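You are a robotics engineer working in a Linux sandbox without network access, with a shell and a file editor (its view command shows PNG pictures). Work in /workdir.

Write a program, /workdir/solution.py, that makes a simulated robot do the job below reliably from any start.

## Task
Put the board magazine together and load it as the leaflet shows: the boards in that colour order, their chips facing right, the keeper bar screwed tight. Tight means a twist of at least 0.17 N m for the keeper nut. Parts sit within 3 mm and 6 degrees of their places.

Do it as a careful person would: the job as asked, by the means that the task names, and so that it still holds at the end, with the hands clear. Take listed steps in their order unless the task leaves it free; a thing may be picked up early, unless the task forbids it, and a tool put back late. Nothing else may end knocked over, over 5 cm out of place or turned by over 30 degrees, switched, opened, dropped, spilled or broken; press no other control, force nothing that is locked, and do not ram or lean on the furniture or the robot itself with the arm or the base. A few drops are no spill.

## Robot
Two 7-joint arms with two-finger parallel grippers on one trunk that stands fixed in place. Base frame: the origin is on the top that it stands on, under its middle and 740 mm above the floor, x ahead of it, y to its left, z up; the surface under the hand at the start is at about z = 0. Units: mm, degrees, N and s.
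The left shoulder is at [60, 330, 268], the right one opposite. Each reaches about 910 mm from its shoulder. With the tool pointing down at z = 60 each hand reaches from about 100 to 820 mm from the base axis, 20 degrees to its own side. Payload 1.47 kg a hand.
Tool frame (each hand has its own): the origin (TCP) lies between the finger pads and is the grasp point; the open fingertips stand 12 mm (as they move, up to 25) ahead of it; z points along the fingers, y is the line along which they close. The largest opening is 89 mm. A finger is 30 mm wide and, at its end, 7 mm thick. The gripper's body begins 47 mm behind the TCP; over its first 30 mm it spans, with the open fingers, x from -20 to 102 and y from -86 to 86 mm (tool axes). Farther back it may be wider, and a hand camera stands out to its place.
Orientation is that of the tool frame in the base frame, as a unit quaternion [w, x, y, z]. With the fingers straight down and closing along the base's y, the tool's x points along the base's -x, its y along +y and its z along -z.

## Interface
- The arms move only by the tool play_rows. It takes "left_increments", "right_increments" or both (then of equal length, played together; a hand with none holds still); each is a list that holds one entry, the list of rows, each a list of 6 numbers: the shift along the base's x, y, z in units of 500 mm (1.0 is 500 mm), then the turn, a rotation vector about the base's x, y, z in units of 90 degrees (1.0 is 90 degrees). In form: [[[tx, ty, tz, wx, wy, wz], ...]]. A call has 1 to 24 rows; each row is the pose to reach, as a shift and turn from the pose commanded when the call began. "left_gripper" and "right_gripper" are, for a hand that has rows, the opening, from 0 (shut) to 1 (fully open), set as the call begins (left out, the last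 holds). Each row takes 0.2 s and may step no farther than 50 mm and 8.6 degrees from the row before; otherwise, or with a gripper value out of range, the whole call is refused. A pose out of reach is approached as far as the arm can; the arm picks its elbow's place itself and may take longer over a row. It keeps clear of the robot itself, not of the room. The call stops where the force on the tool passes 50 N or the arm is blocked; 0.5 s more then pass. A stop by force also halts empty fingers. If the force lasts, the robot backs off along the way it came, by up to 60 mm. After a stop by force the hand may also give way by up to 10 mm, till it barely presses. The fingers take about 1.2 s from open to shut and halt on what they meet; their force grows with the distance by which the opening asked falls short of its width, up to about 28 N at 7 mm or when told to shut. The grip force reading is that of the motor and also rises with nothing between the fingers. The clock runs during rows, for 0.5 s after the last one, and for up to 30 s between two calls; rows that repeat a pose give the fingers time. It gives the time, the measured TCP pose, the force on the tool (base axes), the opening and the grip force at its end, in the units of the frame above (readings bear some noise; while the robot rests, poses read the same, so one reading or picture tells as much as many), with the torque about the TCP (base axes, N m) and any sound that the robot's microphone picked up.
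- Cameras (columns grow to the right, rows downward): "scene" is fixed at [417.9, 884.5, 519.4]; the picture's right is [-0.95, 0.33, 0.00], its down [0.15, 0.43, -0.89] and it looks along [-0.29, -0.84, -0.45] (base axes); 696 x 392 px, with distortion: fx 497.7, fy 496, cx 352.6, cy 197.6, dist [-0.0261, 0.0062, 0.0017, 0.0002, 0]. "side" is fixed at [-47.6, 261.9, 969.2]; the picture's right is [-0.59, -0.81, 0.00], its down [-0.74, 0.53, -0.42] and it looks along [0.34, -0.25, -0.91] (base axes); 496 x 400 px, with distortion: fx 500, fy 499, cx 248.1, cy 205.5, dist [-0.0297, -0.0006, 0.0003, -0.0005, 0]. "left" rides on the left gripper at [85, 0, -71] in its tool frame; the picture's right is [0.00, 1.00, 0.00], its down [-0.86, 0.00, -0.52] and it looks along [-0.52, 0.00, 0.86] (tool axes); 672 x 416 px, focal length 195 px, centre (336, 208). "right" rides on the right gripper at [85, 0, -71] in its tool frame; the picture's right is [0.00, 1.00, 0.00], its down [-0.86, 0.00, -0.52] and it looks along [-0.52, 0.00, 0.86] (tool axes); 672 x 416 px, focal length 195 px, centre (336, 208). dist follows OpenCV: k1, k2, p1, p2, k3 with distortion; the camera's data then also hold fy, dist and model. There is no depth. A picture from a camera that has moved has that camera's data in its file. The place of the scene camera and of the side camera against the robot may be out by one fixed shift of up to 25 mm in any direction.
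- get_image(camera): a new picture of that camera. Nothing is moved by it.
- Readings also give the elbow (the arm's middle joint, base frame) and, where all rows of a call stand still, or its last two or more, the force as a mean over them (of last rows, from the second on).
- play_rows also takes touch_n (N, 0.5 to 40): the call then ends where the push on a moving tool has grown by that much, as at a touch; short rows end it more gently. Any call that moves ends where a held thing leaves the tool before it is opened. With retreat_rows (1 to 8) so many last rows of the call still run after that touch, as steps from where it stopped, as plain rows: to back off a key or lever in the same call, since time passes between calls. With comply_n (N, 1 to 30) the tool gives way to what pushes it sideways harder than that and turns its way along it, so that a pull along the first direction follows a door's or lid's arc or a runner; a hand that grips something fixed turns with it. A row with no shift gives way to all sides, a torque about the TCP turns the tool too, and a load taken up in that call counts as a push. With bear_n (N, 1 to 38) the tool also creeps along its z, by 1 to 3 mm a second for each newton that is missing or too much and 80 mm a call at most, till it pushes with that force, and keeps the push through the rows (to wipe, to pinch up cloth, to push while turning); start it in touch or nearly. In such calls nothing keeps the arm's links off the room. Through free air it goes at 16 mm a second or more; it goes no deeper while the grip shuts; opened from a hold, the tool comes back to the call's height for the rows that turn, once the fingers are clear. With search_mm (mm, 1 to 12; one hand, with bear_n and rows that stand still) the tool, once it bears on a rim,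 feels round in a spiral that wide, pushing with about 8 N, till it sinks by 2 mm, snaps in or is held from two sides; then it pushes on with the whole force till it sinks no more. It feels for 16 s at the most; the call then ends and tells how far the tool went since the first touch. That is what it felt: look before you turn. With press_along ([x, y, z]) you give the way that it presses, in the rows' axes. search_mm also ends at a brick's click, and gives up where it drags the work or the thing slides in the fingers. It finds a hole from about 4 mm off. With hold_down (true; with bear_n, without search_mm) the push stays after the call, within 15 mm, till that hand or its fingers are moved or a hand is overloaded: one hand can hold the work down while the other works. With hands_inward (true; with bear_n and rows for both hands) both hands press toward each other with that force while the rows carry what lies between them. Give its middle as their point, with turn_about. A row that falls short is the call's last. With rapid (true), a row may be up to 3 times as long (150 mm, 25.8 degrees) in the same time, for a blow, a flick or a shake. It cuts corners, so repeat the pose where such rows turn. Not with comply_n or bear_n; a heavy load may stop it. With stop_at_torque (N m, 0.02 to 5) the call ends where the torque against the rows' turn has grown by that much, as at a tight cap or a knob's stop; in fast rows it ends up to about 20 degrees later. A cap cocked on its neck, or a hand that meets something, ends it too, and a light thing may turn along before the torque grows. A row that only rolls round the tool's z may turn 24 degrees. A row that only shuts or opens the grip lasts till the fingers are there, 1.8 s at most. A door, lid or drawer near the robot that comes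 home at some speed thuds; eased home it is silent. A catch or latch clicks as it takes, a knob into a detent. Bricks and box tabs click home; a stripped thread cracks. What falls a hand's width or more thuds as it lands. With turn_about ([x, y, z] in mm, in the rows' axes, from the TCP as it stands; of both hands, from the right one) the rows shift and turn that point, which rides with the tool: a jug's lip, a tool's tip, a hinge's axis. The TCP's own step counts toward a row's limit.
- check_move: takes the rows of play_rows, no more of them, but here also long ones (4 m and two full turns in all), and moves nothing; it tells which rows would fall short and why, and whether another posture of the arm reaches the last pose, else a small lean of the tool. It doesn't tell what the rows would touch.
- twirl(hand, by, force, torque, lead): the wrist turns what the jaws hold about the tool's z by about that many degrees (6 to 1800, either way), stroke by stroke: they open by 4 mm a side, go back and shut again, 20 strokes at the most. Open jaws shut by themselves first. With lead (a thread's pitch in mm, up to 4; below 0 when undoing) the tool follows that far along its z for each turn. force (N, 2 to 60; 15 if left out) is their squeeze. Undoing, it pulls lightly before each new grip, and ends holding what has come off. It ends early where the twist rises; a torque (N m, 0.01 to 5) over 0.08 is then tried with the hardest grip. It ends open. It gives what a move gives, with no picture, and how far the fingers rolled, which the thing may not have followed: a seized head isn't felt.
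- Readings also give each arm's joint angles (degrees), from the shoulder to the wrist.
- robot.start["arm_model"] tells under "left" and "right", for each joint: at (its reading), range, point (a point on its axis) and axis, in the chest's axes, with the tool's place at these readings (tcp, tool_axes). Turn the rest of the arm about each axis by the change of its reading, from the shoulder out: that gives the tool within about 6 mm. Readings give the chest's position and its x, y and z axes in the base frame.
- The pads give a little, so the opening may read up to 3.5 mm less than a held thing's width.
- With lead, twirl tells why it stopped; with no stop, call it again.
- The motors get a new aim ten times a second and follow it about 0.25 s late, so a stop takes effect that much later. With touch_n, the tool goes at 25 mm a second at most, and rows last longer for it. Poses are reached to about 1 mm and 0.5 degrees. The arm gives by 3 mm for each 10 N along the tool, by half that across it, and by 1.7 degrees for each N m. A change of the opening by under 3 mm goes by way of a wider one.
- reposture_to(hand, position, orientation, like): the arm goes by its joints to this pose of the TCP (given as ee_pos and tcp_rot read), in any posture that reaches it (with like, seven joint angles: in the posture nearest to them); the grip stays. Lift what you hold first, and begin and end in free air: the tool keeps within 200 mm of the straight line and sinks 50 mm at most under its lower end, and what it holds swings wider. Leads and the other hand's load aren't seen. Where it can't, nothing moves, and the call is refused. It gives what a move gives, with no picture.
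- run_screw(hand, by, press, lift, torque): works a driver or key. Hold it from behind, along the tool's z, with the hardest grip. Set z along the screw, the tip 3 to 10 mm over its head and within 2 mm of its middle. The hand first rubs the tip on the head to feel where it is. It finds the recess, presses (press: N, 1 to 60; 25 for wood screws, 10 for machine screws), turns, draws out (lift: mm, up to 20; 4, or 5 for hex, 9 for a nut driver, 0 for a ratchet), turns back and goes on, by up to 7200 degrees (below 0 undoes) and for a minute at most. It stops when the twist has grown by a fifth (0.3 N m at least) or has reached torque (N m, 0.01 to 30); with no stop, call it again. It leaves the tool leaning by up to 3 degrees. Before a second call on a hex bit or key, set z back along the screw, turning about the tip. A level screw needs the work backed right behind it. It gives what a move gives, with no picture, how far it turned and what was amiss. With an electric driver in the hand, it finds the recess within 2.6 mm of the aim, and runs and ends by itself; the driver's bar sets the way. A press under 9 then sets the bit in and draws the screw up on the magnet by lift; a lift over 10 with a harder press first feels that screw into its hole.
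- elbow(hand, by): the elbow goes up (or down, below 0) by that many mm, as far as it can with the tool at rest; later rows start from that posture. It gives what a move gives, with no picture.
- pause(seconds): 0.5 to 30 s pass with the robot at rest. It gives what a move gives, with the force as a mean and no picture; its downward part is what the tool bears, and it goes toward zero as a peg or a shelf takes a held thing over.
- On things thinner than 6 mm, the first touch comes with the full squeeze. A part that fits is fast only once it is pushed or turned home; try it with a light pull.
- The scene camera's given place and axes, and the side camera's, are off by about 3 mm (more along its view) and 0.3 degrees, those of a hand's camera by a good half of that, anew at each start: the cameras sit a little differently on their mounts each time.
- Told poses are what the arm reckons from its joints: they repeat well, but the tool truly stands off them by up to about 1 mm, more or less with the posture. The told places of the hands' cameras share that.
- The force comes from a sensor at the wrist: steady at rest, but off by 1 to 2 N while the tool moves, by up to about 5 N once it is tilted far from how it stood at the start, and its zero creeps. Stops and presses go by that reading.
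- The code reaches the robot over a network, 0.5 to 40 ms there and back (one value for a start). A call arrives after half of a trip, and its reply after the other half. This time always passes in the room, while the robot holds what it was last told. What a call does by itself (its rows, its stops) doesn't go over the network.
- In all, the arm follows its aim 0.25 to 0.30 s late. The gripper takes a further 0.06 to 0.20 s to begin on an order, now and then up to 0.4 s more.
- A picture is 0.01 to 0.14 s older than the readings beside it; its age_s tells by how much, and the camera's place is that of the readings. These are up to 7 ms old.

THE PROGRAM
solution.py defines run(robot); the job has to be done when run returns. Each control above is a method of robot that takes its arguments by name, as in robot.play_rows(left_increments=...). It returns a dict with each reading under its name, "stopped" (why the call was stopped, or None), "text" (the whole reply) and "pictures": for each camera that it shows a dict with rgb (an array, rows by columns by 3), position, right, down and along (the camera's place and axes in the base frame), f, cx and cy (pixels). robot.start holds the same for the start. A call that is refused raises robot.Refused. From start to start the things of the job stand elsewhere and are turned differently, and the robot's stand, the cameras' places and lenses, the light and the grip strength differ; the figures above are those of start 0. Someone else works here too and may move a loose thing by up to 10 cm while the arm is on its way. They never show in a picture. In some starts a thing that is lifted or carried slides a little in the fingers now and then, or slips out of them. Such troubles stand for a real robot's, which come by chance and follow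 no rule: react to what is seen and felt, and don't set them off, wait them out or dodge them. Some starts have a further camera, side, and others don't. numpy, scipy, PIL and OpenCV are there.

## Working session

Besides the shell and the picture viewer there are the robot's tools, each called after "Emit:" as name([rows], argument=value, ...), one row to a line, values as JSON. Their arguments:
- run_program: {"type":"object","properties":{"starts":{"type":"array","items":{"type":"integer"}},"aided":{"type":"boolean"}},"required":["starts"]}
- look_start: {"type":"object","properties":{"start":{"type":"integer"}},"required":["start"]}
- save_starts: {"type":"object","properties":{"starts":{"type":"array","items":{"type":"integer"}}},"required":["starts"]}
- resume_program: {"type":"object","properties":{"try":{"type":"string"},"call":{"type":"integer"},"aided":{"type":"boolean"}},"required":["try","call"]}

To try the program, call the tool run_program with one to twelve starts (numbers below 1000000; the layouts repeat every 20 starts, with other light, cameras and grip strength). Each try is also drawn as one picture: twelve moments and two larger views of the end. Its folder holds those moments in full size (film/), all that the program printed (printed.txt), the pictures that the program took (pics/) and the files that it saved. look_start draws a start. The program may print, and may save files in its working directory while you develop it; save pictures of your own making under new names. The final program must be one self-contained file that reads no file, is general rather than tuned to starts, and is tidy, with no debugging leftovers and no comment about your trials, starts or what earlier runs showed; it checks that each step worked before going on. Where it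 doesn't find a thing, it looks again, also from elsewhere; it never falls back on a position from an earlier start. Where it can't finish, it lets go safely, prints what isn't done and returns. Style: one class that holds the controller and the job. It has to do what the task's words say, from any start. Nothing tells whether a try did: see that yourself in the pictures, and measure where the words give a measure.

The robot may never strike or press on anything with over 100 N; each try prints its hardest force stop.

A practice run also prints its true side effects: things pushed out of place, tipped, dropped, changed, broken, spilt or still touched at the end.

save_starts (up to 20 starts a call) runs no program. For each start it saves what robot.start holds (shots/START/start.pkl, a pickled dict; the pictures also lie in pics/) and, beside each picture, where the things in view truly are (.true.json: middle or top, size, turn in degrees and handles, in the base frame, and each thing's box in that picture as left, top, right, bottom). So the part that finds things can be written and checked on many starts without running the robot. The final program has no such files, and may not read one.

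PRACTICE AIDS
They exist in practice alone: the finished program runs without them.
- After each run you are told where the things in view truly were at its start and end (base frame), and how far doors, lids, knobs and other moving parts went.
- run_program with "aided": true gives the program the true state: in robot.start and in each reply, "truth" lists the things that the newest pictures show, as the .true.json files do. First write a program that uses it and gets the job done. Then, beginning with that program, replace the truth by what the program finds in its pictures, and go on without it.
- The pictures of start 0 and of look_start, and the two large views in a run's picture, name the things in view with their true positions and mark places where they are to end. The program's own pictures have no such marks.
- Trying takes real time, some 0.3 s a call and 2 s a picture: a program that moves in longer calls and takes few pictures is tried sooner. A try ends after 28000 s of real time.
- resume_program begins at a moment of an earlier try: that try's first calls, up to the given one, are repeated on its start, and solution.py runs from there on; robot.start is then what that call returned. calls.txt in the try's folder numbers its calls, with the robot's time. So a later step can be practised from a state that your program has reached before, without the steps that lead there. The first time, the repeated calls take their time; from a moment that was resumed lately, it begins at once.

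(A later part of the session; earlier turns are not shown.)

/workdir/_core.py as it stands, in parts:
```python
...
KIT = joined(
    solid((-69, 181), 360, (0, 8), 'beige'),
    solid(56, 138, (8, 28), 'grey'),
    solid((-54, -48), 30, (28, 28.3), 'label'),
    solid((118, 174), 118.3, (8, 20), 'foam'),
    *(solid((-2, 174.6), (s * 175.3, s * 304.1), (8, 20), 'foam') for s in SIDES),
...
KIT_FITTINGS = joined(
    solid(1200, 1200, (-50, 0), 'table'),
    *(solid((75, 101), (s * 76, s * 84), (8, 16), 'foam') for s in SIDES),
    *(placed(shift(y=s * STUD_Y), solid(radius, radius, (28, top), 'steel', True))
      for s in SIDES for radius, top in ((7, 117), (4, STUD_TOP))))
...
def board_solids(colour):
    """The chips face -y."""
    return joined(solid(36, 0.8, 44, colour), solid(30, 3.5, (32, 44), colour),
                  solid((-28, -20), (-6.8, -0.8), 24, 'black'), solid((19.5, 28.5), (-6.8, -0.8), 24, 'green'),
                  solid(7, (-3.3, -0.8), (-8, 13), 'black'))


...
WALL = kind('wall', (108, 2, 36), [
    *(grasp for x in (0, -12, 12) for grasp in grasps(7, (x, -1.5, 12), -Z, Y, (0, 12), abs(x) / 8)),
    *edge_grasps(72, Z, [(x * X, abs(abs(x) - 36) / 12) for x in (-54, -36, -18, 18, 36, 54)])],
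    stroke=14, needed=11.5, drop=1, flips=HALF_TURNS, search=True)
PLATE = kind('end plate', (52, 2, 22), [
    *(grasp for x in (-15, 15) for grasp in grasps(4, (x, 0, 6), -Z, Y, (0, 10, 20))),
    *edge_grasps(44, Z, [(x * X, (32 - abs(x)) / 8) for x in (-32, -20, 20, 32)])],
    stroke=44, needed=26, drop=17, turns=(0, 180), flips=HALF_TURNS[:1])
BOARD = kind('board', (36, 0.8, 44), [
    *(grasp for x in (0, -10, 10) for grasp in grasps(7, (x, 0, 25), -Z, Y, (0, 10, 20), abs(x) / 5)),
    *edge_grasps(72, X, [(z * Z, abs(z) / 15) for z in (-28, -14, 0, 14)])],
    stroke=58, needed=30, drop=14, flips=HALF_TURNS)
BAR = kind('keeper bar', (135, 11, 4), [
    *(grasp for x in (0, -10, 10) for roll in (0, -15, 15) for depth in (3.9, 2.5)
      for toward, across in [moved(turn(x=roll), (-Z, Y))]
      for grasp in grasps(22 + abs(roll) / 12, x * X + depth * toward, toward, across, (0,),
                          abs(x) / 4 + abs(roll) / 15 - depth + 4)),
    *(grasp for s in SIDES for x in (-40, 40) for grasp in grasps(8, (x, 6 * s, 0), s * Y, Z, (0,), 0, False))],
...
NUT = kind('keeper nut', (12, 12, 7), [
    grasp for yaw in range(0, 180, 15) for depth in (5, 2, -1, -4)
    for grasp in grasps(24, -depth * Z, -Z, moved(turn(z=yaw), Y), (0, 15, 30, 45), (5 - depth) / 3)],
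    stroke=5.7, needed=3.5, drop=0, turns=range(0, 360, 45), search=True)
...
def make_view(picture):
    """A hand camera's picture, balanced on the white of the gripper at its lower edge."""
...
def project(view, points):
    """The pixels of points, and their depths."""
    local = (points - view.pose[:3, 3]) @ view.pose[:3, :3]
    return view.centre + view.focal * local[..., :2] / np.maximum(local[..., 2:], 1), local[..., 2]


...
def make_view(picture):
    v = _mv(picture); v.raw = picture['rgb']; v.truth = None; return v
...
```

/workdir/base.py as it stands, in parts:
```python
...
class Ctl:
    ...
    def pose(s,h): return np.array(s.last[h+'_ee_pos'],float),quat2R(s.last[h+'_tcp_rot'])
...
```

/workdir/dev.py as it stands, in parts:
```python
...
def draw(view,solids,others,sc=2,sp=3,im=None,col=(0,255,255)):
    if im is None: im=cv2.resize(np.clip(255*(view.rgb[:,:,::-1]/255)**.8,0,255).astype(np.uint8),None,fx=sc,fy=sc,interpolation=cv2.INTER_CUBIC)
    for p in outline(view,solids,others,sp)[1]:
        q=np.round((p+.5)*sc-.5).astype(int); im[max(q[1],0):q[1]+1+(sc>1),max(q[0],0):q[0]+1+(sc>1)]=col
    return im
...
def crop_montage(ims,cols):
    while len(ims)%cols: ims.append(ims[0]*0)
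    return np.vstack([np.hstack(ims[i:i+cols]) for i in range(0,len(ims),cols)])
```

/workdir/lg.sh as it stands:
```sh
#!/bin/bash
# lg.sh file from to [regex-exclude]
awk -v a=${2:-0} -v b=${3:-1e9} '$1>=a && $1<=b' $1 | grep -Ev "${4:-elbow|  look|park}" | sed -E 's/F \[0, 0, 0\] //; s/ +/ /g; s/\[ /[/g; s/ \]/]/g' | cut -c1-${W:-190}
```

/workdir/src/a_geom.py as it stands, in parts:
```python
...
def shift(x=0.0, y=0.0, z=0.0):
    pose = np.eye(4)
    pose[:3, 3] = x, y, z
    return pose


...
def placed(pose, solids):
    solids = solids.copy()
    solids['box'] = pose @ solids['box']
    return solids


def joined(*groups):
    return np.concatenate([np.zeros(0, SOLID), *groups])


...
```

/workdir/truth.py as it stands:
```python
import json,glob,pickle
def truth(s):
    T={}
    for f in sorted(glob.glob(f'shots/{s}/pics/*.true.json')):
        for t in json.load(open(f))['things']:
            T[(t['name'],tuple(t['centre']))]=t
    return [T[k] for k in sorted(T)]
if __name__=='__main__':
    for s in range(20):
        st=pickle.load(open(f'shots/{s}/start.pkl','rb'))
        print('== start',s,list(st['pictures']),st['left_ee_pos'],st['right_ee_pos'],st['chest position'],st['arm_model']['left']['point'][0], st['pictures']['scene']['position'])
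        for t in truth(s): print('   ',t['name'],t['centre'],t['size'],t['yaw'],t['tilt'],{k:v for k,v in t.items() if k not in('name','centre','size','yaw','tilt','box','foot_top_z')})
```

```bash
cd /workdir; ./lg.sh runs/014_start25/log.txt 0 215 "elbow|park|look|fit reg" | grep -v "play_ \[" | head -80
```

```text
 23.8 3 mount [-0.69 -1.23 0.48 -0.02 0.15 -0.06] ['[283.87 70.87 -0.25 0.03 0.1 0.15]', '[284.07 70.97 0.71 -0.08 0.01 0.17]', '[283.86 70.72 -0.1 0.04 0. 0.17]']
 47.1 4 mount [-0.98 -1.08 -1.28 -0.14 0.06 -0.12] ['[283.52 70.86 0.3 -0.02 -0.02 0.03]', '[283.99 72.01 0.44 -0.02 0.01 0.05]', '[284.19 70.34 -0.78 -0.01 -0.02 0.01]']
 60.6 4 racks ['red', 'blue', 'blue', 'green', 'green', 'red', 'green', 'blue'] ['green', 'green', 'blue', 'red', 'green', 'blue', 'blue', 'red']
 60.6 8 likeliest 6 6 [-149.3 -9.3 7.7 27.5 -1.9 36.7] lean 27 0.51 512
 60.6 11 likeliest 6 6 [-248.5 -197.5 3.3 -7.5 21.6 -46.1] lean 22 0.66 92
 60.6 11 INSTALL wall0 goal [-38.3 0. 50. 0. 0. 90.]
 60.6 11 take wall0 right cost 2.3 op 17 w 7 tip [0. -1.5 12.] z [0. 0. -10.] x [0. 10. 0.]
 73.6 12 likeliest 1 1 [131.5 0.6 44. 1.2 1.2 90.] lean 2 0.68 1778
 76.7 12 r play_ {'touch_n': 6} [133.6 -0.2 98.] F [-0.2, 0.2, -0.1] op 20.7 [23, 24, 27, 111, -14, 48, -32] 
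 80.0 12 r play_ {'touch_n': 6} [132. 0.7 80.2] F [-0.1, 0.0, 0.2] op 16.8 [24, 26, 26, 112, -16, 46, -31] 
 94.5 13 fit line_up 2 0.92 moved [-1. 1.7 -0.3 1. 0. 0.1] at [-40.5 -1.3 88.5 0.6 0.9 90.1]
 96.4 14 fit line_up 2 0.9 moved [-0. 0.6 0.1 0.4 0.1 -0.] at [-38.6 0.6 74. 0.3 0.3 90.2]
 98.0 14 lower drop 0 hold change [-1.4 1.1 0.5 1.2 0.2 0.]
 99.8 14 r play_ {'touch_n': 5} [-36.1 1.6 100.1] F [-0.2, -0.2, 0.3] op 7.1 [29, 7, 36, 133, -8, 40, -19] stopped in row 6 (right hand): the force on the tool changed by as much as was aske
 101.1 14 r play_ {'bear_n': 7} [-36. 2.2 100.] F [-1.1, -1.8, 6.3] op 7.1 [29, 8, 36, 133, -9, 41, -18] 
 111.1 14 r play_ {'bear_n': 10, 'search_mm': 3} [-39.2 0.8 85.3] F [0.0, 0.1, 1.2] op 7.1 [30, 9, 36, 135, -12, 37, -15] stopped in row 2 (right hand): it sank and bears again, or is held f
 112.0 14 r play_ {'touch_n': 5} [-39.3 0.4 86.2] F [-0.1, -0.5, -2.7] op 7.1 [30, 8, 36, 135, -11, 37, -16] 
 112.0 14 lowered True [-2.1 -0.5 -0.2 0.5 -1.1 0.1]
 114.9 14 fit inspect 2 0.87 moved [-0.4 0.8 -0.3 0.7 0.3 0.] at [-39.1 -0.4 49.6 0.3 0.8 90.]
 114.9 14 HOME wall0 [-0.8 -0.4 -0.4] 0.8
 114.9 14 INSTALL wall1 goal [38.3 0. 50. 0. 0. -90.]
 114.9 14 take wall1 right cost 1.1 op 25 w 7 tip [0. -1.5 12.] z [0. 0. -10.] x [-0. 10. 0.]
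 124.7 15 likeliest 1 1 [161.2 1.6 43.7 2. -1.9 -89.9] lean 2 0.72 1212
 127.8 15 r play_ {'touch_n': 6} [157.8 1.9 97.5] F [-0.2, 0.0, 0.0] op 24.5 [24, 27, 26, 106, -15, 50, -34] 
 131.1 15 r play_ {'touch_n': 6} [161.4 1.5 80.1] F [-0.1, 0.0, 0.1] op 24.5 [24, 29, 25, 106, -16, 48, -33] 
 142.8 16 fit line_up 2 0.85 moved [2. 0.2 -1.3 -0.4 -0.2 0.1] at [38.3 -2. 88.2 -0.3 0.5 -89.8]
 144.8 17 fit line_up 2 0.82 moved [-0.2 0.3 0.2 0.9 0. -0.1] at [38.3 -0.1 74.4 0.8 -0.5 -90.4]
 146.6 17 lower drop 0 hold change [1.5 -0. -0.7 0.2 0. 0.]
 149.5 17 r play_ {'touch_n': 5} [37. 1.7 87.9] F [0.1, 0.1, -0.6] op 7.1 [27, 16, 30, 125, -12, 42, -25] 
 149.5 17 lowered True [-0.1 -0. 0.4 -0.2 0.2 0.1]
 152.6 18 fit inspect 2 0.79 moved [-0.1 -1.3 -0.9 0.9 0.7 -0.1] at [37. 0.1 49.3 1.3 -0.1 -90.1]
 152.6 18 HOME wall1 [-1.3 0.1 -0.7] 1.2
 152.6 18 INSTALL plate2 goal [0. 95.3 64. 0. 0. 0.4]
 152.6 18 take plate2 right cost 4.4 op 22 w 4 tip [-15. 0. 6.] z [0. 0. -10.] x [0. 10. 0.]
 163.5 19 likeliest 1 1 [-36.1 223.8 30.6 0.9 0.7 89.9] lean 1 1.0 587
 166.8 19 r play_ {'touch_n': 6} [-35.9 208.8 70.5] F [0.0, -0.1, 0.0] op 21.6 [60, 44, 18, 82, -15, 56, -9] 
 169.7 19 r play_ {'touch_n': 6} [-36.3 208.9 60.8] F [-0.1, 0.1, 0.3] op 21.6 [60, 45, 18, 82, -15, 55, -8] 
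 183.0 20 fit line_up 2 0.9 moved [0.8 -0.4 -1.3 -0. 0.5 0.2] at [0.3 96.4 132.5 -0.3 0.8 0.6]
 184.6 20 fit line_up 2 0.95 moved [-0.2 0.5 0.5 0.1 -0.3 -0.4] at [-0.3 96. 118.9 0.3 -0.5 -0.3]
 186.0 20 lower drop 0 hold change [0.5 0.4 -0.5 0. -0.1 -0.2]
 191.0 20 r play_ {'touch_n': 5} [-15.6 94.8 102.8] F [-0.1, 0.2, -0.1] op 4.1 [60, 22, 8, 111, -4, 48, 69] 
 192.6 20 r play_ {'touch_n': 5} [-16. 94.4 95.4] F [0.2, 0.4, 0.2] op 4.1 [60, 22, 8, 111, -4, 47, 70] 
 192.6 20 lowered True [-0.6 -0.5 0.3 -0.1 -0.1 -0.2]
 195.3 21 fit inspect 2 0.96 moved [-0.1 -0.2 -1. 1.3 2.2 -0.2] at [-0.1 95.1 63.1 1.3 2.2 0.1]
 195.3 21 HOME plate2 [-0.1 -0.2 -0.9] 2.6
 195.3 21 INSTALL plate3 goal [0. -95.7 64. 0. 0. 0.4]
 195.3 21 take plate3 right cost 2.6 op 22 w 4 tip [-15. 0. 6.] z [0. 0. -10.] x [0. 10. 0.]
 202.7 21 likeliest 1 1 [-36.5 -224.4 30.4 1.3 1.4 90.2] lean 2 0.98 539
 205.6 21 r play_ {'touch_n': 6} [-36. -239.1 70.3] F [0.0, 0.2, 0.2] op 21.9 [55, -28, -18, 172, -14, 36, -40] 
 208.5 21 r play_ {'touch_n': 6} [-37. -239. 61.3] F [0.0, 0.3, 0.2] op 21.9 [55, -26, -18, 172, -14, 33, -40] 
```

View /workdir/runs/014_start25/film.png

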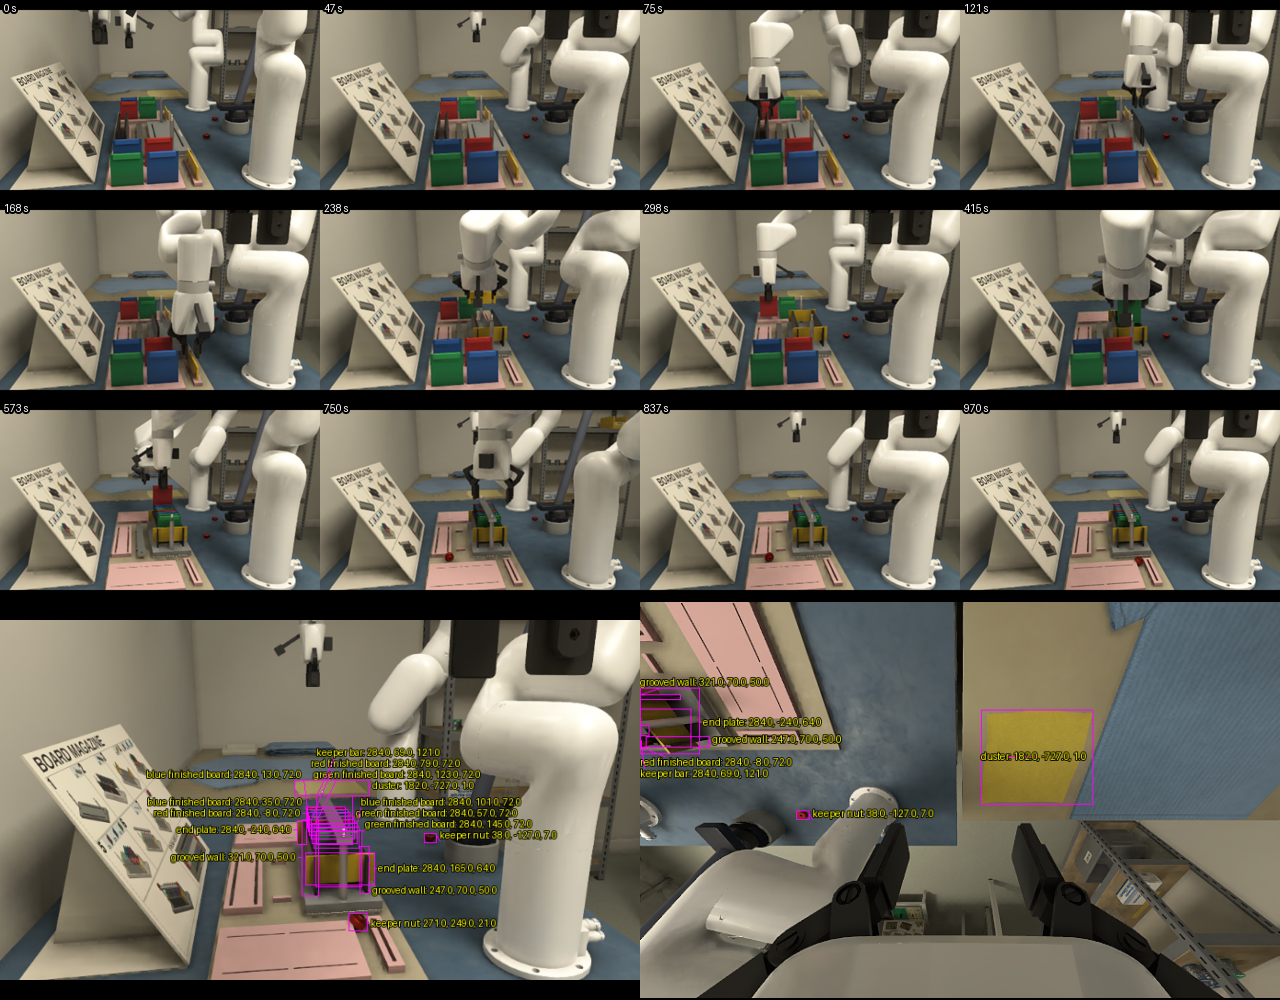

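```bash
cd /workdir && W=170 ./lg.sh runs/014_start25/log.txt 215 330 "elbow|park|look|fit reg" | grep -v "play_ \[" | sed -E 's/\[[-0-9]+, [-0-9, ]+\]//; s/stopped in row/stop/' | head -60; echo ......; W=170 ./lg.sh runs/014_start25/log.txt 330 600 "elbow|park|look|fit reg|play_|take|INSTALL|likel" | cut -c1-110
```

```text
 222.8 22 fit line_up 2 0.96 moved [-1. -0.3 -0.6 -0.2 0.1 0.4] at [2. -94.4 131.7 -0. 0.2 -179.3]
 224.4 22 fit line_up 2 0.88 moved [-0.2 0.7 -0.7 1.5 -0. -0.4] at [-0.1 -96.2 117.8 0. -2.3 -179.7]
 225.8 23 fit line_up 2 0.9 moved [0.2 0.2 -0.1 -0.1 -0.3 0.] at [-0.1 -96.1 114.3 -0.1 -0.1 -179.8]
 227.2 23 lower drop 13 hold change [-1.5 0.9 -1.6 1.3 -0.1 -0.2]
 231.2 23 r play_ {'touch_n': 5} [13.6 -94.5 116.9] F [0.1, 0.0, 0.8] op 4.1  stop 17 (right hand): the force on the tool change
 232.5 23 r play_ {'bear_n': 7} [14. -94.2 116.7] F [-0.1, -0.8, 6.1] op 4.1  
 232.5 23 lowered False [0.7 1.2 20.4 0. -0.2 -0.1]
 238.8 24 fit line_up 2 0.91 moved [-0.2 -0. 0.6 0.1 0.1 -0.1] at [0.2 -95.5 133.2 0.7 -0.1 -179.8]
 240.5 24 fit line_up 2 0.9 moved [0.1 -0.2 -0.9 -0.2 0. -0.3] at [0.3 -96.6 118. -0.1 0.4 -179.6]
 241.9 24 lower drop 0 hold change [-1.6 0.7 -1.9 1.2 0. -0.5]
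 246.0 24 r play_ {'touch_n': 5} [14. -94.8 117.2] F [0.0, 0.1, 0.9] op 4.1  stop 18 (right hand): the force on the tool changed
 247.4 24 r play_ {'bear_n': 7} [13.9 -94.4 117.] F [-0.4, -0.7, 6.2] op 4.1  
 247.4 24 lowered False [0.7 1.3 20.4 0.5 -0.3 0.]
 253.7 25 fit line_up 2 0.93 moved [0.1 0.1 0.7 0.1 0.1 0.3] at [-0.2 -95.3 134.1 0.1 -0.3 -179.4]
 255.3 25 fit line_up 2 0.88 moved [-0.2 0.4 -0.3 0. -0.1 -0.] at [-0.3 -96.2 117.8 -0.1 0.4 -179.8]
 256.7 25 lower drop 13 hold change [-1.6 1.1 -1.5 1.3 0. -0.3]
 260.9 25 r play_ {'touch_n': 5} [13.5 -94.9 117.1] F [0.0, 0.3, 0.6] op 4.1  stop 18 (right hand): the force on the tool change
 262.2 25 r play_ {'bear_n': 7} [13.1 -94.6 116.9] F [-0.1, -1.0, 6.2] op 4.1  
 262.2 25 lowered False [-0.1 0.8 20.8 0.4 -0.3 -0.2]
 268.3 26 fit line_up 2 0.92 moved [0.2 -0.4 0.2 -0.2 0. -0.4] at [0.3 -95.7 132.7 -0.3 -0.3 -179.7]
 269.9 26 fit line_up 2 0.88 moved [-0.3 0.2 -0.4 0.2 -0. 0.4] at [-0.2 -96.2 117.1 -0.3 -0.6 -179.3]
 271.4 26 lower drop 13 hold change [-1.7 0.9 -1.7 1.3 0. -0.2]
 275.9 26 r play_ {'touch_n': 5} [13.6 -95.1 108.9] F [-0.1, 0.1, 0.0] op 4.1  
 275.9 26 lowered True [0.3 0.4 12.6 0.1 0.1 -0.1]
 278.4 27 fit inspect 2 0.9 moved [-0.9 -0.9 -4.2 0.4 1.7 -0.4] at [0.9 -94.8 63.6 -2.6 0.6 179.9]
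 278.4 27 HOME plate3 [0.9 0.9 -0.4] 1.8
 278.4 27 INSTALL board9 red goal [0. 10.8 72. 0. 0. 0.4]
 278.4 27 take board9 right cost 0.9 op 25 w 7 tip [0. 0. 25.] z [0. 0.7 -10.] x [-10. 0. 0.]
 283.4 27 likeliest 1 2 [125.9 -203.9 51.7 5.3 0. 0.1] lean 5 0.72 564
 286.4 27 r play_ {'touch_n': 6} [126.2 -207.4 113.] F [0.1, 0.1, 0.2] op 24.8  
 289.5 27 r play_ {'touch_n': 6} [125.8 -200. 101.6] F [0.2, 0.3, 0.2] op 24.8  
 308.5 28 fit line_up 2 0.87 moved [-0.6 -0.5 -0.4 0. -0.4 -0.] at [-0.4 10.3 154.8 0. -0.6 0.4]
 310.2 29 fit line_up 2 0.89 moved [0.5 0.2 0.3 0.6 -0.2 0.4] at [0.1 11.1 140.2 0.6 -0.3 0.7]
 311.7 29 lower drop 0 hold change [-0. -0.4 0. 0.3 -0.4 0.3]
 316.6 29 r play_ {'touch_n': 5} [0.3 11.7 143.2] F [0.2, 0.2, 0.1] op 6.8  
 319.6 29 r play_ {'touch_n': 5} [0.4 11.4 121.7] F [0.1, 0.3, 0.2] op 6.8  
 319.6 29 lowered True [-0.1 0.1 -0. 0.1 0.2 -0.1]
 322.1 29 fit inspect 2 0.83 moved [0.5 -0.3 0.8 0.3 -0. -0.4] at [0.5 10.5 72.8 0.3 -0. -0.1]
 322.1 29 HOME board9 [0.5 -0.3 0.8] 0.5
 322.1 29 INSTALL board11 blue goal [0. 32.8 72. 0. 0. 0.4]
 322.1 29 take board11 right cost 3.1 op 25 w 7 tip [0. 0. 25.] z [0. 0.7 -10.] x [-10. 0. 0.]
 328.5 30 likeliest 1 2 [126.9 -285.1 51.2 3.9 0.1 -0.9] lean 4 0.6 507
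......
 342.1 31 fit line_up 2 0.79 moved [-0.9 0.2 -0.9 0.3 -0.5 0.6] at [-0.7 34.3 156. 0.7 -0.5 1.1]
 343.8 31 fit line_up 2 0.88 moved [0.2 0.3 -0.2 0. -0.1 0.3] at [-0.2 33.1 140.2 -0.1 -0.1 0.6]
 345.4 31 lower drop 10 hold change [-1.1 0. -0.8 0.4 -0.7 0.8]
 352.1 31 lowered True [-0.4 0.7 10.1 -0.1 -0.1 0.2]
 354.8 32 fit inspect 2 0.91 moved [0. 0. -2.3 1.2 -0.3 0.2] at [0. 32.9 72.7 1.2 -0.3 0.5]
 354.8 32 HOME board11 [0. 0. 0.7] 1.3
 382.5 34 fit line_up 2 0.92 moved [0.1 0.1 -0.1 0.5 -0.2 0.4] at [-0.5 55.6 155.4 0.4 -0.4 0.5]
 384.3 34 fit line_up 2 0.86 moved [0.5 -0. -0.2 0.2 -0.3 0.2] at [0.1 55. 139.9 0.2 -0.2 0.8]
 385.9 35 lower drop 10 hold change [-0.1 0. -0.3 0.5 -0.2 0.5]
 392.8 35 lowered True [0.5 0.1 9.9 -0.1 -0.1 -0.1]
 395.5 35 fit inspect 2 0.8 moved [0.5 -0. -2.3 0.9 -0.2 -0.] at [0.5 54.8 72.7 0.9 -0.2 0.4]
 395.5 35 HOME board10 [0.5 0. 0.7] 0.9
 412.0 37 fit line_up 2 0.85 moved [0.1 -0.8 -0.6 0.2 -0.2 -0.2] at [-1.1 76.4 155.4 0.1 -0.2 0.3]
 413.9 38 fit line_up 2 0.93 moved [0.2 0.3 -0.3 -0. -0.5 0.1] at [0.7 77. 139.5 0.1 -0.6 0.3]
 415.4 38 lower drop 10 hold change [0.2 -0.3 -0.5 -0.2 -0.8 -0.1]
 422.3 38 lowered True [0.1 0.1 9.9 -0.3 -0.2 -0.1]
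 425.6 38 fit inspect 2 0.85 moved [0.1 -0.1 -2.4 1.1 0. 0.] at [0.1 76.7 72.6 1.1 0. 0.4]
 425.6 38 HOME board8 [0.1 -0.1 0.6] 1.1
 465.0 40 fit line_up 2 0.82 moved [0.1 0.4 -11.6 0.1 -0. -0.3] at [-0.3 -10.8 143.4 -0.2 -0.2 0.4]
 466.5 41 fit line_up 2 0.89 moved [-0. 0.2 0.3 0.1 -0.1 -0.1] at [0.8 -11.1 140.4 -0.1 -0.3 0.2]
 468.0 41 lower drop 0 hold change [-0.3 0.9 -11.1 0.3 -0.2 -0.5]
 475.9 41 lowered True [0.2 0.3 -0.4 -0.2 0.2 -0.1]
 479.1 41 fit inspect 2 0.68 moved [0.1 -0.7 0.4 -1.1 0.2 0.3] at [0.1 -11.8 72.3 -1.1 0.2 0.6]
 479.1 41 HOME board7 [0.1 -0.7 0.3] 1.2
 497.5 43 fit line_up 2 0.84 moved [0.2 1. -0.5 0.1 0.4 -0.9] at [0. -31.2 155.6 0. 0.2 -0.7]
 499.2 44 fit line_up 2 0.81 moved [0.1 0.3 -0.5 -0.1 -0.6 -0.2] at [-0.7 -33.3 140. 0. -0.2 0.2]
 500.7 44 lower drop 10 hold change [0.3 1.3 -0.6 0.2 -0.1 -1.1]
 507.4 44 lowered True [-0.4 -0. 10.4 0.3 -0.2 -0.4]
 510.1 44 fit inspect 2 0.75 moved [-0.6 0.9 -2.9 1. 0.3 -0.1] at [-0.6 -32.3 72.2 1. 0.3 0.3]
 510.1 44 HOME board6 [-0.6 0.9 0.2] 1.0
 539.7 46 fit line_up 2 0.85 moved [0.1 0.9 -0.8 -0.1 -0.2 -1.1] at [-0.7 -54.8 153.8 -0.1 -0.2 -0.7]
 541.5 47 fit line_up 2 0.81 moved [0.4 0.5 0.3 0.2 -0.1 -0.2] at [0.1 -54.8 140.2 0.1 -0.3 0.2]
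 543.0 47 lower drop 10 hold change [0.6 1.6 -0.6 0.1 -0.3 -1.3]
 549.7 47 lowered True [0.4 1.1 10.1 0.2 0.1 -0.3]
 552.6 47 fit inspect 2 0.78 moved [-0.8 0.8 -4.5 1.5 1.1 -0.4] at [-0.8 -54.4 70.6 1.5 1.1 -0.]
 552.6 47 HOME board5 [-0.8 0.8 -1.4] 1.9
 571.1 49 fit line_up 2 0.8 moved [0.5 1.1 -8.3 0.4 -0.1 -1.] at [0.8 -76.9 147.2 0.3 -0.1 -0.4]
 572.7 50 fit line_up 2 0.79 moved [0.1 0.5 0.3 -0.1 0.1 -0.3] at [0.1 -76.8 139.7 0.2 -0. -0.2]
 574.2 50 lower drop 1 hold change [0.7 1.9 -8. 0.5 -0.1 -1.3]
 581.9 50 lowered True [0.7 0.9 1.4 0.3 0.1 -0.2]
 584.5 51 fit inspect 2 0.78 moved [-0.4 0.9 -2.7 0.7 -0.1 -0.1] at [-0.4 -76.2 69.7 0.7 -0.1 0.3]
 584.5 51 HOME board4 [-0.4 0.9 -2.3] 0.7
```

```bash
cd /workdir && W=200 ./lg.sh runs/014_start25/log.txt 600 1000 "elbow|park|fit reg" | sed -E 's/\[[-0-9]+, [-0-9, ]+\]//; s/stopped in row/stop/; s/kit \[.*//' | head -110
```

```text
 600.6 52 l play_ [96.4 1.9 44.4] F [-1.7, 0.7, 0.6] op 32.8  
 602.1 52 !! take the fingers did not get hold of the keeper bar
 602.1 52 LOCATE bar12
 606.8 52 l play_ [88.8 2. 190.2] F [0.4, 0.3, 0.3] op 88.4  
 607.6 52 look 107 l True [174.4 2.9 260.3] 
 613.6 52 l play_ [88.5 2. 189.7] F [0.3, -0.1, 0.4] op 88.4  
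 614.5 52 look 108 l True [46.3 -70.7 260.3] 
 620.6 52 l play_ [88.8 2.2 191.] F [0.2, 0.2, 0.3] op 88.4  
 625.0 52 l play_ [88.3 2.4 190.6] F [0.1, 0.1, 0.1] op 88.4  
 625.8 53 look 109 l True [44.4 75.2 260.6] 
 625.8 55 likeliest 3 3 [79.4 -0.3 20.3 -5.1 5.1 -89.1] lean 7 0.85 8715
 625.8 55 locate gave None [79.4 -0.3 20.3 -5.1 5.1 -89.1]
 625.8 55 take bar12 left cost 6.3 op 27.75 w 23.25 tip [0. -1. -3.8] z [-3.7 -0. -9.3] x [-0.1 10. 0.]
 631.7 55 l play_ [108.7 -0.3 95.] F [0.2, -0.1, 0.2] op 37.2  
 632.6 55 look 110 l True [131.4 87.2 159.4] 
 632.6 56 likeliest 1 1 [80.2 1.6 20.4 -2.3 2.6 -89.3] lean 3 0.88 6454
 635.0 56 l play_ [92.8 1.3 57.6] F [0.2, -0.1, 0.3] op 28.1  
 637.1 56 l play_ {'touch_n': 6} [86.6 1.8 40.6] F [-0.2, 0.2, 0.0] op 28.1  
 638.5 56 l play_ [86.7 1.7 40.7] F [0.0, 0.1, 0.0] op 23.1  
 648.7 56 r play_ [148.4 -103.9 208.1] F [-0.2, 0.0, 0.1] op 69.5  
 649.6 56 look 111 l True [22.8 85.3 255.3] 
 649.6 56 look 112 r True [239.2 -167.9 189.1] 
 649.6 56 fit line_up 2 0.88 moved [0. -0.7 -0.3 3.6 -0.4 -0.1] at [-1.3 -0.6 166.2 2.7 -2.7 -90.3]
 651.3 57 look 113 l True [29.3 86.1 238.] 
 651.3 57 look 114 r True [239.2 -167.9 189.1] 
 651.3 57 fit line_up 2 0.64 moved [2.6 -1. -1.2 -2.6 -0. 0.1] at [0.1 -2.7 149.2 -2.1 1.9 -89.8]
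 652.8 57 look 115 l True [26. 89.1 236.1] 
 652.8 57 look 116 r True [239.1 -168.1 189.1] 
 652.8 58 fit line_up 2 0.72 moved [-0.4 0. -0.2 -0.4 0.2 -0.1] at [0.5 0.5 146.3 -0.4 0.3 -89.8]
 654.4 58 lower drop 4 hold change [2.3 -1.5 -2.1 0.6 -0.2 0.1]
 657.3 58 l play_ {'touch_n': 5} [7. 2. 147.5] F [0.0, -0.3, -1.1] op 23.1  
 657.3 58 lowered True [-0.2 -0.3 4.1 -0.2 0. 0.3]
 658.5 58 l play_ [7. 2. 147.5] F [0.3, -0.1, 0.0] op 29.6  
 660.2 58 look 117 l True [40.6 88.9 273.1] 
 660.2 58 look 118 r True [239.2 -167.8 189.2] 
 660.2 58 fit inspect 2 0.84 moved [0.5 -0.6 -1.7 -2.3 -0.1 0.1] at [-0.6 -0.5 120.6 -1.9 1.8 -89.9]
 660.2 58 HOME bar12 [-0.6 -0.5 -0.4] 2.3
 660.2 58 INSTALL nut13 goal [0. 123.5 138. 0. 0. 0.]
 660.2 58 LOCATE nut13
 666.1 58 l play_ [-149.5 -9.3 190.] F [0.5, -0.1, 0.3] op 88.7  
 667.2 58 look 119 l True [-63.6 -8.4 260.5] 
 673.1 59 l play_ [-149.6 -9.2 190.3] F [0.0, -0.1, 0.1] op 88.7  
 673.1 59 look 120 l True [-194.2 -81.7 260.] 
 677.8 59 l play_ [-149.1 -9.5 189.9] F [0.1, 0.0, 0.0] op 88.7  
 678.9 59 look 121 l True [-223.2 31.4 259.9] 
 678.9 61 likeliest 3 6 [-150.8 -10.4 5.7 5.3 0.1 100.] lean 5 0.6 713
 678.9 61 locate gave None [-150.8 -10.4 5.7 5.3 0.1 100.]
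 678.9 63 take nut13 right cost 2.7 op 42 w 24 tip [0. 0. -2.] z [-0.6 0.5 -10.] x [7.6 6.4 -0.1]
 701.6 64 r play_ [-145.9 -14.5 88.3] F [0.3, 0.0, 0.3] op 41.7  
 702.5 64 look 122 r True [-76.1 38.4 160.6] 
 702.5 64 likeliest 1 1 [-150.3 -10.7 5.9 4.2 5.3 100.1] lean 6 0.74 462
 704.7 64 r play_ [-146.4 -10.5 46.6] F [-0.1, -0.2, 0.4] op 41.7  
 706.9 64 r play_ {'touch_n': 6} [-148.6 -9.8 29.] F [-0.1, -0.1, 0.2] op 41.7  
 708.2 64 r play_ [-148.6 -9.8 29.] F [-0.1, 0.1, 0.2] op 24.0  
 719.6 65 l play_ [148.3 226.8 211.6] F [0.1, 0.0, 0.3] op 70.0  
 719.6 65 look 123 l True [236.7 292.4 192.5] 
 719.6 65 look 124 r True [73.7 168.6 263.9] 
 719.6 65 fit line_up 2 0.69 moved [0.8 0.2 1.5 -4.4 -1.6 0.] at [-0.4 124.2 169.9 -2.4 -4.8 89.8]
 721.4 65 look 125 l True [236.8 292.7 192.7] 
 721.4 66 look 126 r True [81. 170.2 240.7] 
 721.4 66 fit line_up 2 0.43 moved [0.2 0.2 -0.3 -0.2 0.5 0.] at [-0.2 124.1 154.2 -0.4 0.1 89.8]
 721.4 66 fit line_up 2 0.53 moved [-5.1 9. -8.3 5.4 2.7 -0.] at [-9.1 118.8 146.1 2.4 6.2 89.7]
 723.0 66 look 127 l True [236.8 292.7 192.6] 
 723.0 66 look 128 r True [79.8 171.9 255.1] 
 723.0 66 fit line_up 2 0.64 moved [0.1 -0.4 0.6 -0.3 -0.6 0.] at [0.1 124.3 150.9 0.2 -0.6 90.2]
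 724.6 67 lower drop 0 hold change [-4.4 7.8 -7.3 1. 0.3 -0.3]
 726.6 67 r play_ {'touch_n': 5} [7.1 127.4 167.8] F [0.0, 0.2, 0.3] op 24.0  
 726.6 67 lowered True [-0. -0.4 -0.5 0. -0.1 0.2]
 728.1 67 r play_ [7.1 127.4 167.8] F [0.1, 0.2, 0.4] op 29.9  
 729.7 67 look 129 l True [236.8 292.4 192.4] 
 729.7 67 look 130 r True [78.5 171.8 301.9] 
 729.7 67 fit inspect 2 0.08 moved [0.2 -0.4 3.9 -0.3 -0.4 -0.] at [0.4 123.7 141.8 0.1 -0.5 90.]
 729.7 67 LOCATE nut13
 744.1 67 l play_ [0.3 124. 190.6] F [0.6, -0.1, 0.6] op 88.7  
 745.2 68 look 131 l True [85.6 123.9 260.5] 
 750.3 68 l play_ [0.3 124. 189.8] F [0.6, 0.0, 0.5] op 88.7  
 751.2 68 look 132 l True [-41.5 52.2 259.7] 
 756.5 68 l play_ [0.7 124.9 190.3] F [0.5, -0.1, 0.4] op 88.7  
 760.5 68 l play_ [0.4 123.6 189.6] F [0.3, 0.3, 0.4] op 88.7  
 761.9 68 look 133 l True [-43.9 198. 259.4] 
 761.9 70 likeliest 3 6 [126. 139.4 11.3 0.8 -10.9 -0.3] lean 11 0.34 172
 769.4 71 l play_ [15.2 93.5 283.4] F [0.3, -0.4, 0.2] op 88.7  
 774.3 71 l play_ [16. 79.3 381.] F [0.4, 0.3, 0.4] op 88.7  
 775.6 71 l play_ [15.5 79.4 389.3] F [0.3, 0.3, 0.4] op 88.7  
 777.1 71 look 134 l True [-68.7 78.9 459.5] 
 783.5 71 l play_ [50.4 187.4 390.4] F [-0.1, 0.0, 0.1] op 88.7  
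 787.3 71 l play_ [48. 258.5 390.1] F [0.3, 0.4, 0.1] op 88.7  
 788.3 71 look 135 l True [46.4 345.5 458.6] 
 793.6 71 l play_ [18. 201.6 388.9] F [0.4, -0.1, 0.4] op 88.7  
 794.7 71 l play_ [16.9 199.6 388.7] F [0.4, 0.4, 0.4] op 88.7  
 794.7 72 look 136 l True [102.2 201.3 460.1] 
 805.6 72 r play_ [71.6 -365.1 377.5] F [0.1, 0.1, 0.4] op 88.7  
 808.8 72 r play_ [14.8 -220.1 390.1] F [0.1, 0.0, 0.0] op 88.7  
 808.8 72 look 137 r True [-70.1 -221.3 462.5] 
 814.1 72 r play_ [47.5 -323.3 391.] F [0.0, 0.1, 0.1] op 88.7  
 818.3 72 r play_ [45.6 -400.7 390.] F [0.2, 0.1, 0.3] op 88.7  
 819.5 72 look 138 r True [47.8 -489.2 460.8] 
 825.9 73 r play_ [17.6 -344.9 388.8] F [0.1, 0.2, -0.3] op 88.7  
 827.0 73 r play_ [15.9 -342.5 388.8] F [0.0, 0.3, 0.2] op 88.7  
 827.0 73 look 139 r True [101.8 -339.8 462.2] 
 831.8 77 likeliest 6 6 [123.9 145.7 16.6 25.9 -56.5 111.1] lean 52 0.52 221
 840.7 77 l play_ [124.3 146.2 190.7] F [0.0, 0.1, 0.3] op 88.7  
 841.6 78 look 140 l True [210.7 146.5 260.5] 
 847.3 78 l play_ [123.8 146. 189.4] F [0.2, -0.1, 0.4] op 88.7  
 847.3 78 look 141 l True [80.9 72.5 259.1] 
 852.6 78 l play_ [123.7 146. 189.8] F [0.0, -0.5, 0.6] op 88.7  
 856.9 78 l play_ [123.9 145.6 189.5] F [0.2, 0.0, 0.4] op 88.7  
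 858.1 78 look 142 l True [79.5 220. 259.9] 
 858.1 80 likeliest 3 6 [123.9 140. 11.6 1.3 0.2 -0.] lean 1 0.44 147
 858.1 80 locate gave None [123.9 140. 11.6 1.3 0.2 -0.]
```

```bash
cd /workdir && cat >> dev.py <<'E'
KINDS={k.name:k for k in (WALL,PLATE,BOARD,BAR,NUT)}
def solids_of(name,col): return {'wall':wall_solids,'end plate':plate_solids,'keeper bar':bar_solids,'keeper nut':nut_solids}[name]() if name!='board' else board_solids(col or 'robot')
_RUNS={}
def load(run,k):
    if run not in _RUNS: _RUNS[run]=pickle.load(open(f'/workdir/runs/{run}/views.pkl' if '_' in run else f'/workdir/m/views{run}.pkl','rb'))
    d=_RUNS[run][k]; T=d['told']
    v=make_view(dict(rgb=cv2.imdecode(d['rgb'],1),position=T[:3,3],right=T[:3,0],down=T[:3,1],along=T[:3,2],f=d['focal'],cx=d['centre'][0]+.5,cy=d['centre'][1]+.5))
    v.pose,v.robot,v.leaflet,v.kit,v.hand,v.t=d['pose'],d['robot'],d['leaflet'],d['kit'],d['hand'],d['t']
    v.parts=[SimpleNamespace(kind=KINDS[n],solids=solids_of(n,c),pose=p,hand=h,colour=c) for n,c,p,h in d['parts']]
    return v
def things(v,*wo): return joined(KIT,KIT_FITTINGS,v.leaflet,*(placed(p.pose,p.solids) for i,p in enumerate(v.parts) if p.pose is not None and i not in wo))
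def crop(v,im,at,sc,w,h):
    c=((project(v,np.array(at,float))[0]+.5)*sc).astype(int); im=cv2.copyMakeBorder(im,2000,2000,2000,2000,0); c=np.clip(c,-1000,3000)+2000
    return im[c[1]-h//2:c[1]+h//2,c[0]-w//2:c[0]+w//2]
def label(im,t): return cv2.putText(im.copy(),str(t),(4,14),0,.5,(255,255,255),1)
E
cat > v1.py <<'E'
from dev import *
run=sys.argv[1]; sc=int(sys.argv[2]); w,h=map(int,sys.argv[3].split('x')); cols=int(sys.argv[4]); ims=[]
for a in sys.argv[5:]:
    k,i=map(int,a.split(':')); v=load(run,k); p=v.parts[i]
    im=draw(v,placed(p.pose,p.solids),things(v,i),sc,4); im=draw(v,KIT,things(v)[len(KIT):],sc,6,im,(0,255,0))
    ims.append(label(crop(v,im,p.pose[:3,3],sc,w,h),a))
cv2.imwrite('v/a.png',crop_montage(ims,cols))
E
grep -E "look|line_up" runs/014_start25/log.txt | sed -n '8,16p' | cut -c1-150; python3 v1.py 014_start25 3 700x500 2 9:0 8:0 11:0 10:0
```

```text
   60.6     4   look 7 r True [ 30.6 -32.7 353.1] kit [284.13  70.28  -0.2    0.1    0.04   0.03]
   73.6    11   look 8 r True [131.4  86.1 212.9] kit [283.99  70.62  -0.29   0.    -0.04   0.04]
   94.5    12   look 9 l True [157.4 138.4 173.9] kit [283.7   70.99   0.     0.03   0.12   0.07]
   94.5    13   look 10 r True [-39.   86.8 196.9] kit [284.29  70.61   0.29   0.03  -0.02   0.09]
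   94.5    13   fit line_up 2 0.92 moved [-1.   1.7 -0.3  1.   0.   0.1] at [-40.5  -1.3  88.5   0.6   0.9  90.1]
   96.4    13   look 11 l True [157.5 138.4 173.9] kit [283.68  70.99  -0.04   0.04   0.1    0.07]
   96.4    13   look 12 r True [-38.7  88.2 182.8] kit [284.12  70.63   0.06  -0.03  -0.03   0.05]
   96.4    14   fit line_up 2 0.9 moved [-0.   0.6  0.1  0.4  0.1 -0. ] at [-38.6   0.6  74.    0.3   0.3  90.2]
  114.9    14   look 13 l True [157.4 138.4 173.9] kit [283.7   71.04  -0.05   0.04   0.1    0.07]
```

View /workdir/v/a.png

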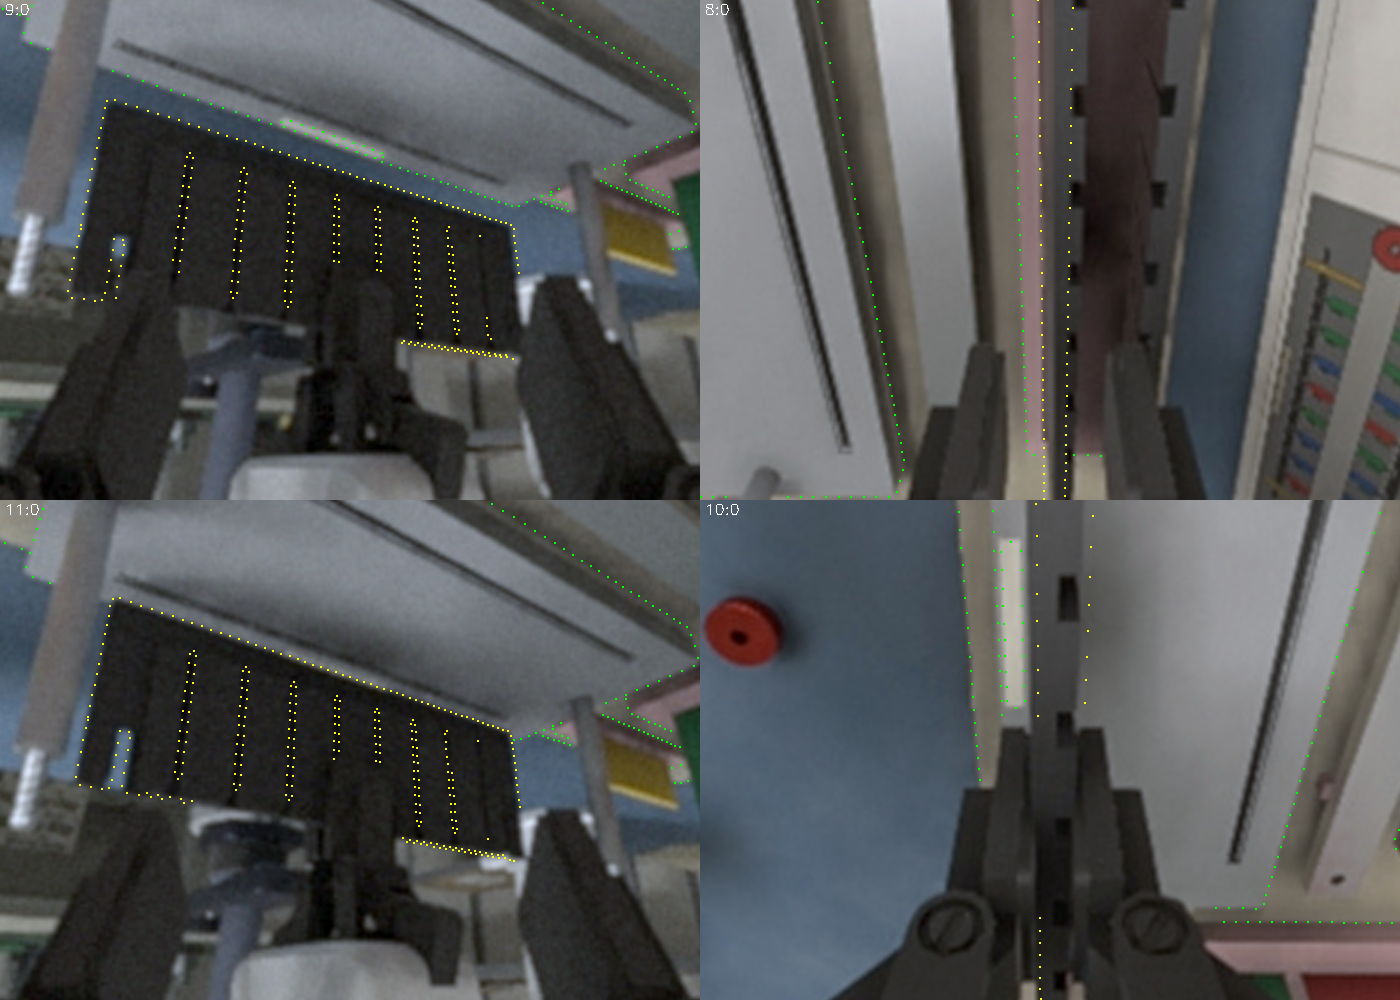

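```bash
cd /workdir && python3 v1.py 014_start25 5 400x330 4 123:13 124:13 125:13 126:13 127:13 128:13 122:13 119:13 120:13 121:13 140:13 141:13 2>&1 | tail -3; python3 - <<'E'
from dev import *
ims=[]
for k,at in [(123,None),(124,None),(125,None),(126,None),(127,None),(128,None),(122,None),(119,(-149,-11,7)),(120,(-149,-11,7)),(121,(-149,-11,7)),(140,(124,140,15)),(141,(124,140,15))]:
    v=load('014_start25',k); p=v.parts[13]; T=p.pose if at is None else shift(*at)
    ims.append(label(crop(v,draw(v,placed(T,p.solids),things(v,13),5,3),T[:3,3],5,340,300),k))
cv2.imwrite('v/a.png',crop_montage(ims,4))
E
```

```text
    solids['box'] = pose @ solids['box']
                    ~~~~~^~~~~~~~~~~~~~~
ValueError: matmul: Input operand 0 does not have enough dimensions (has 0, gufunc core with signature (n?,k),(k,m?)->(n?,m?) requires 1)
```

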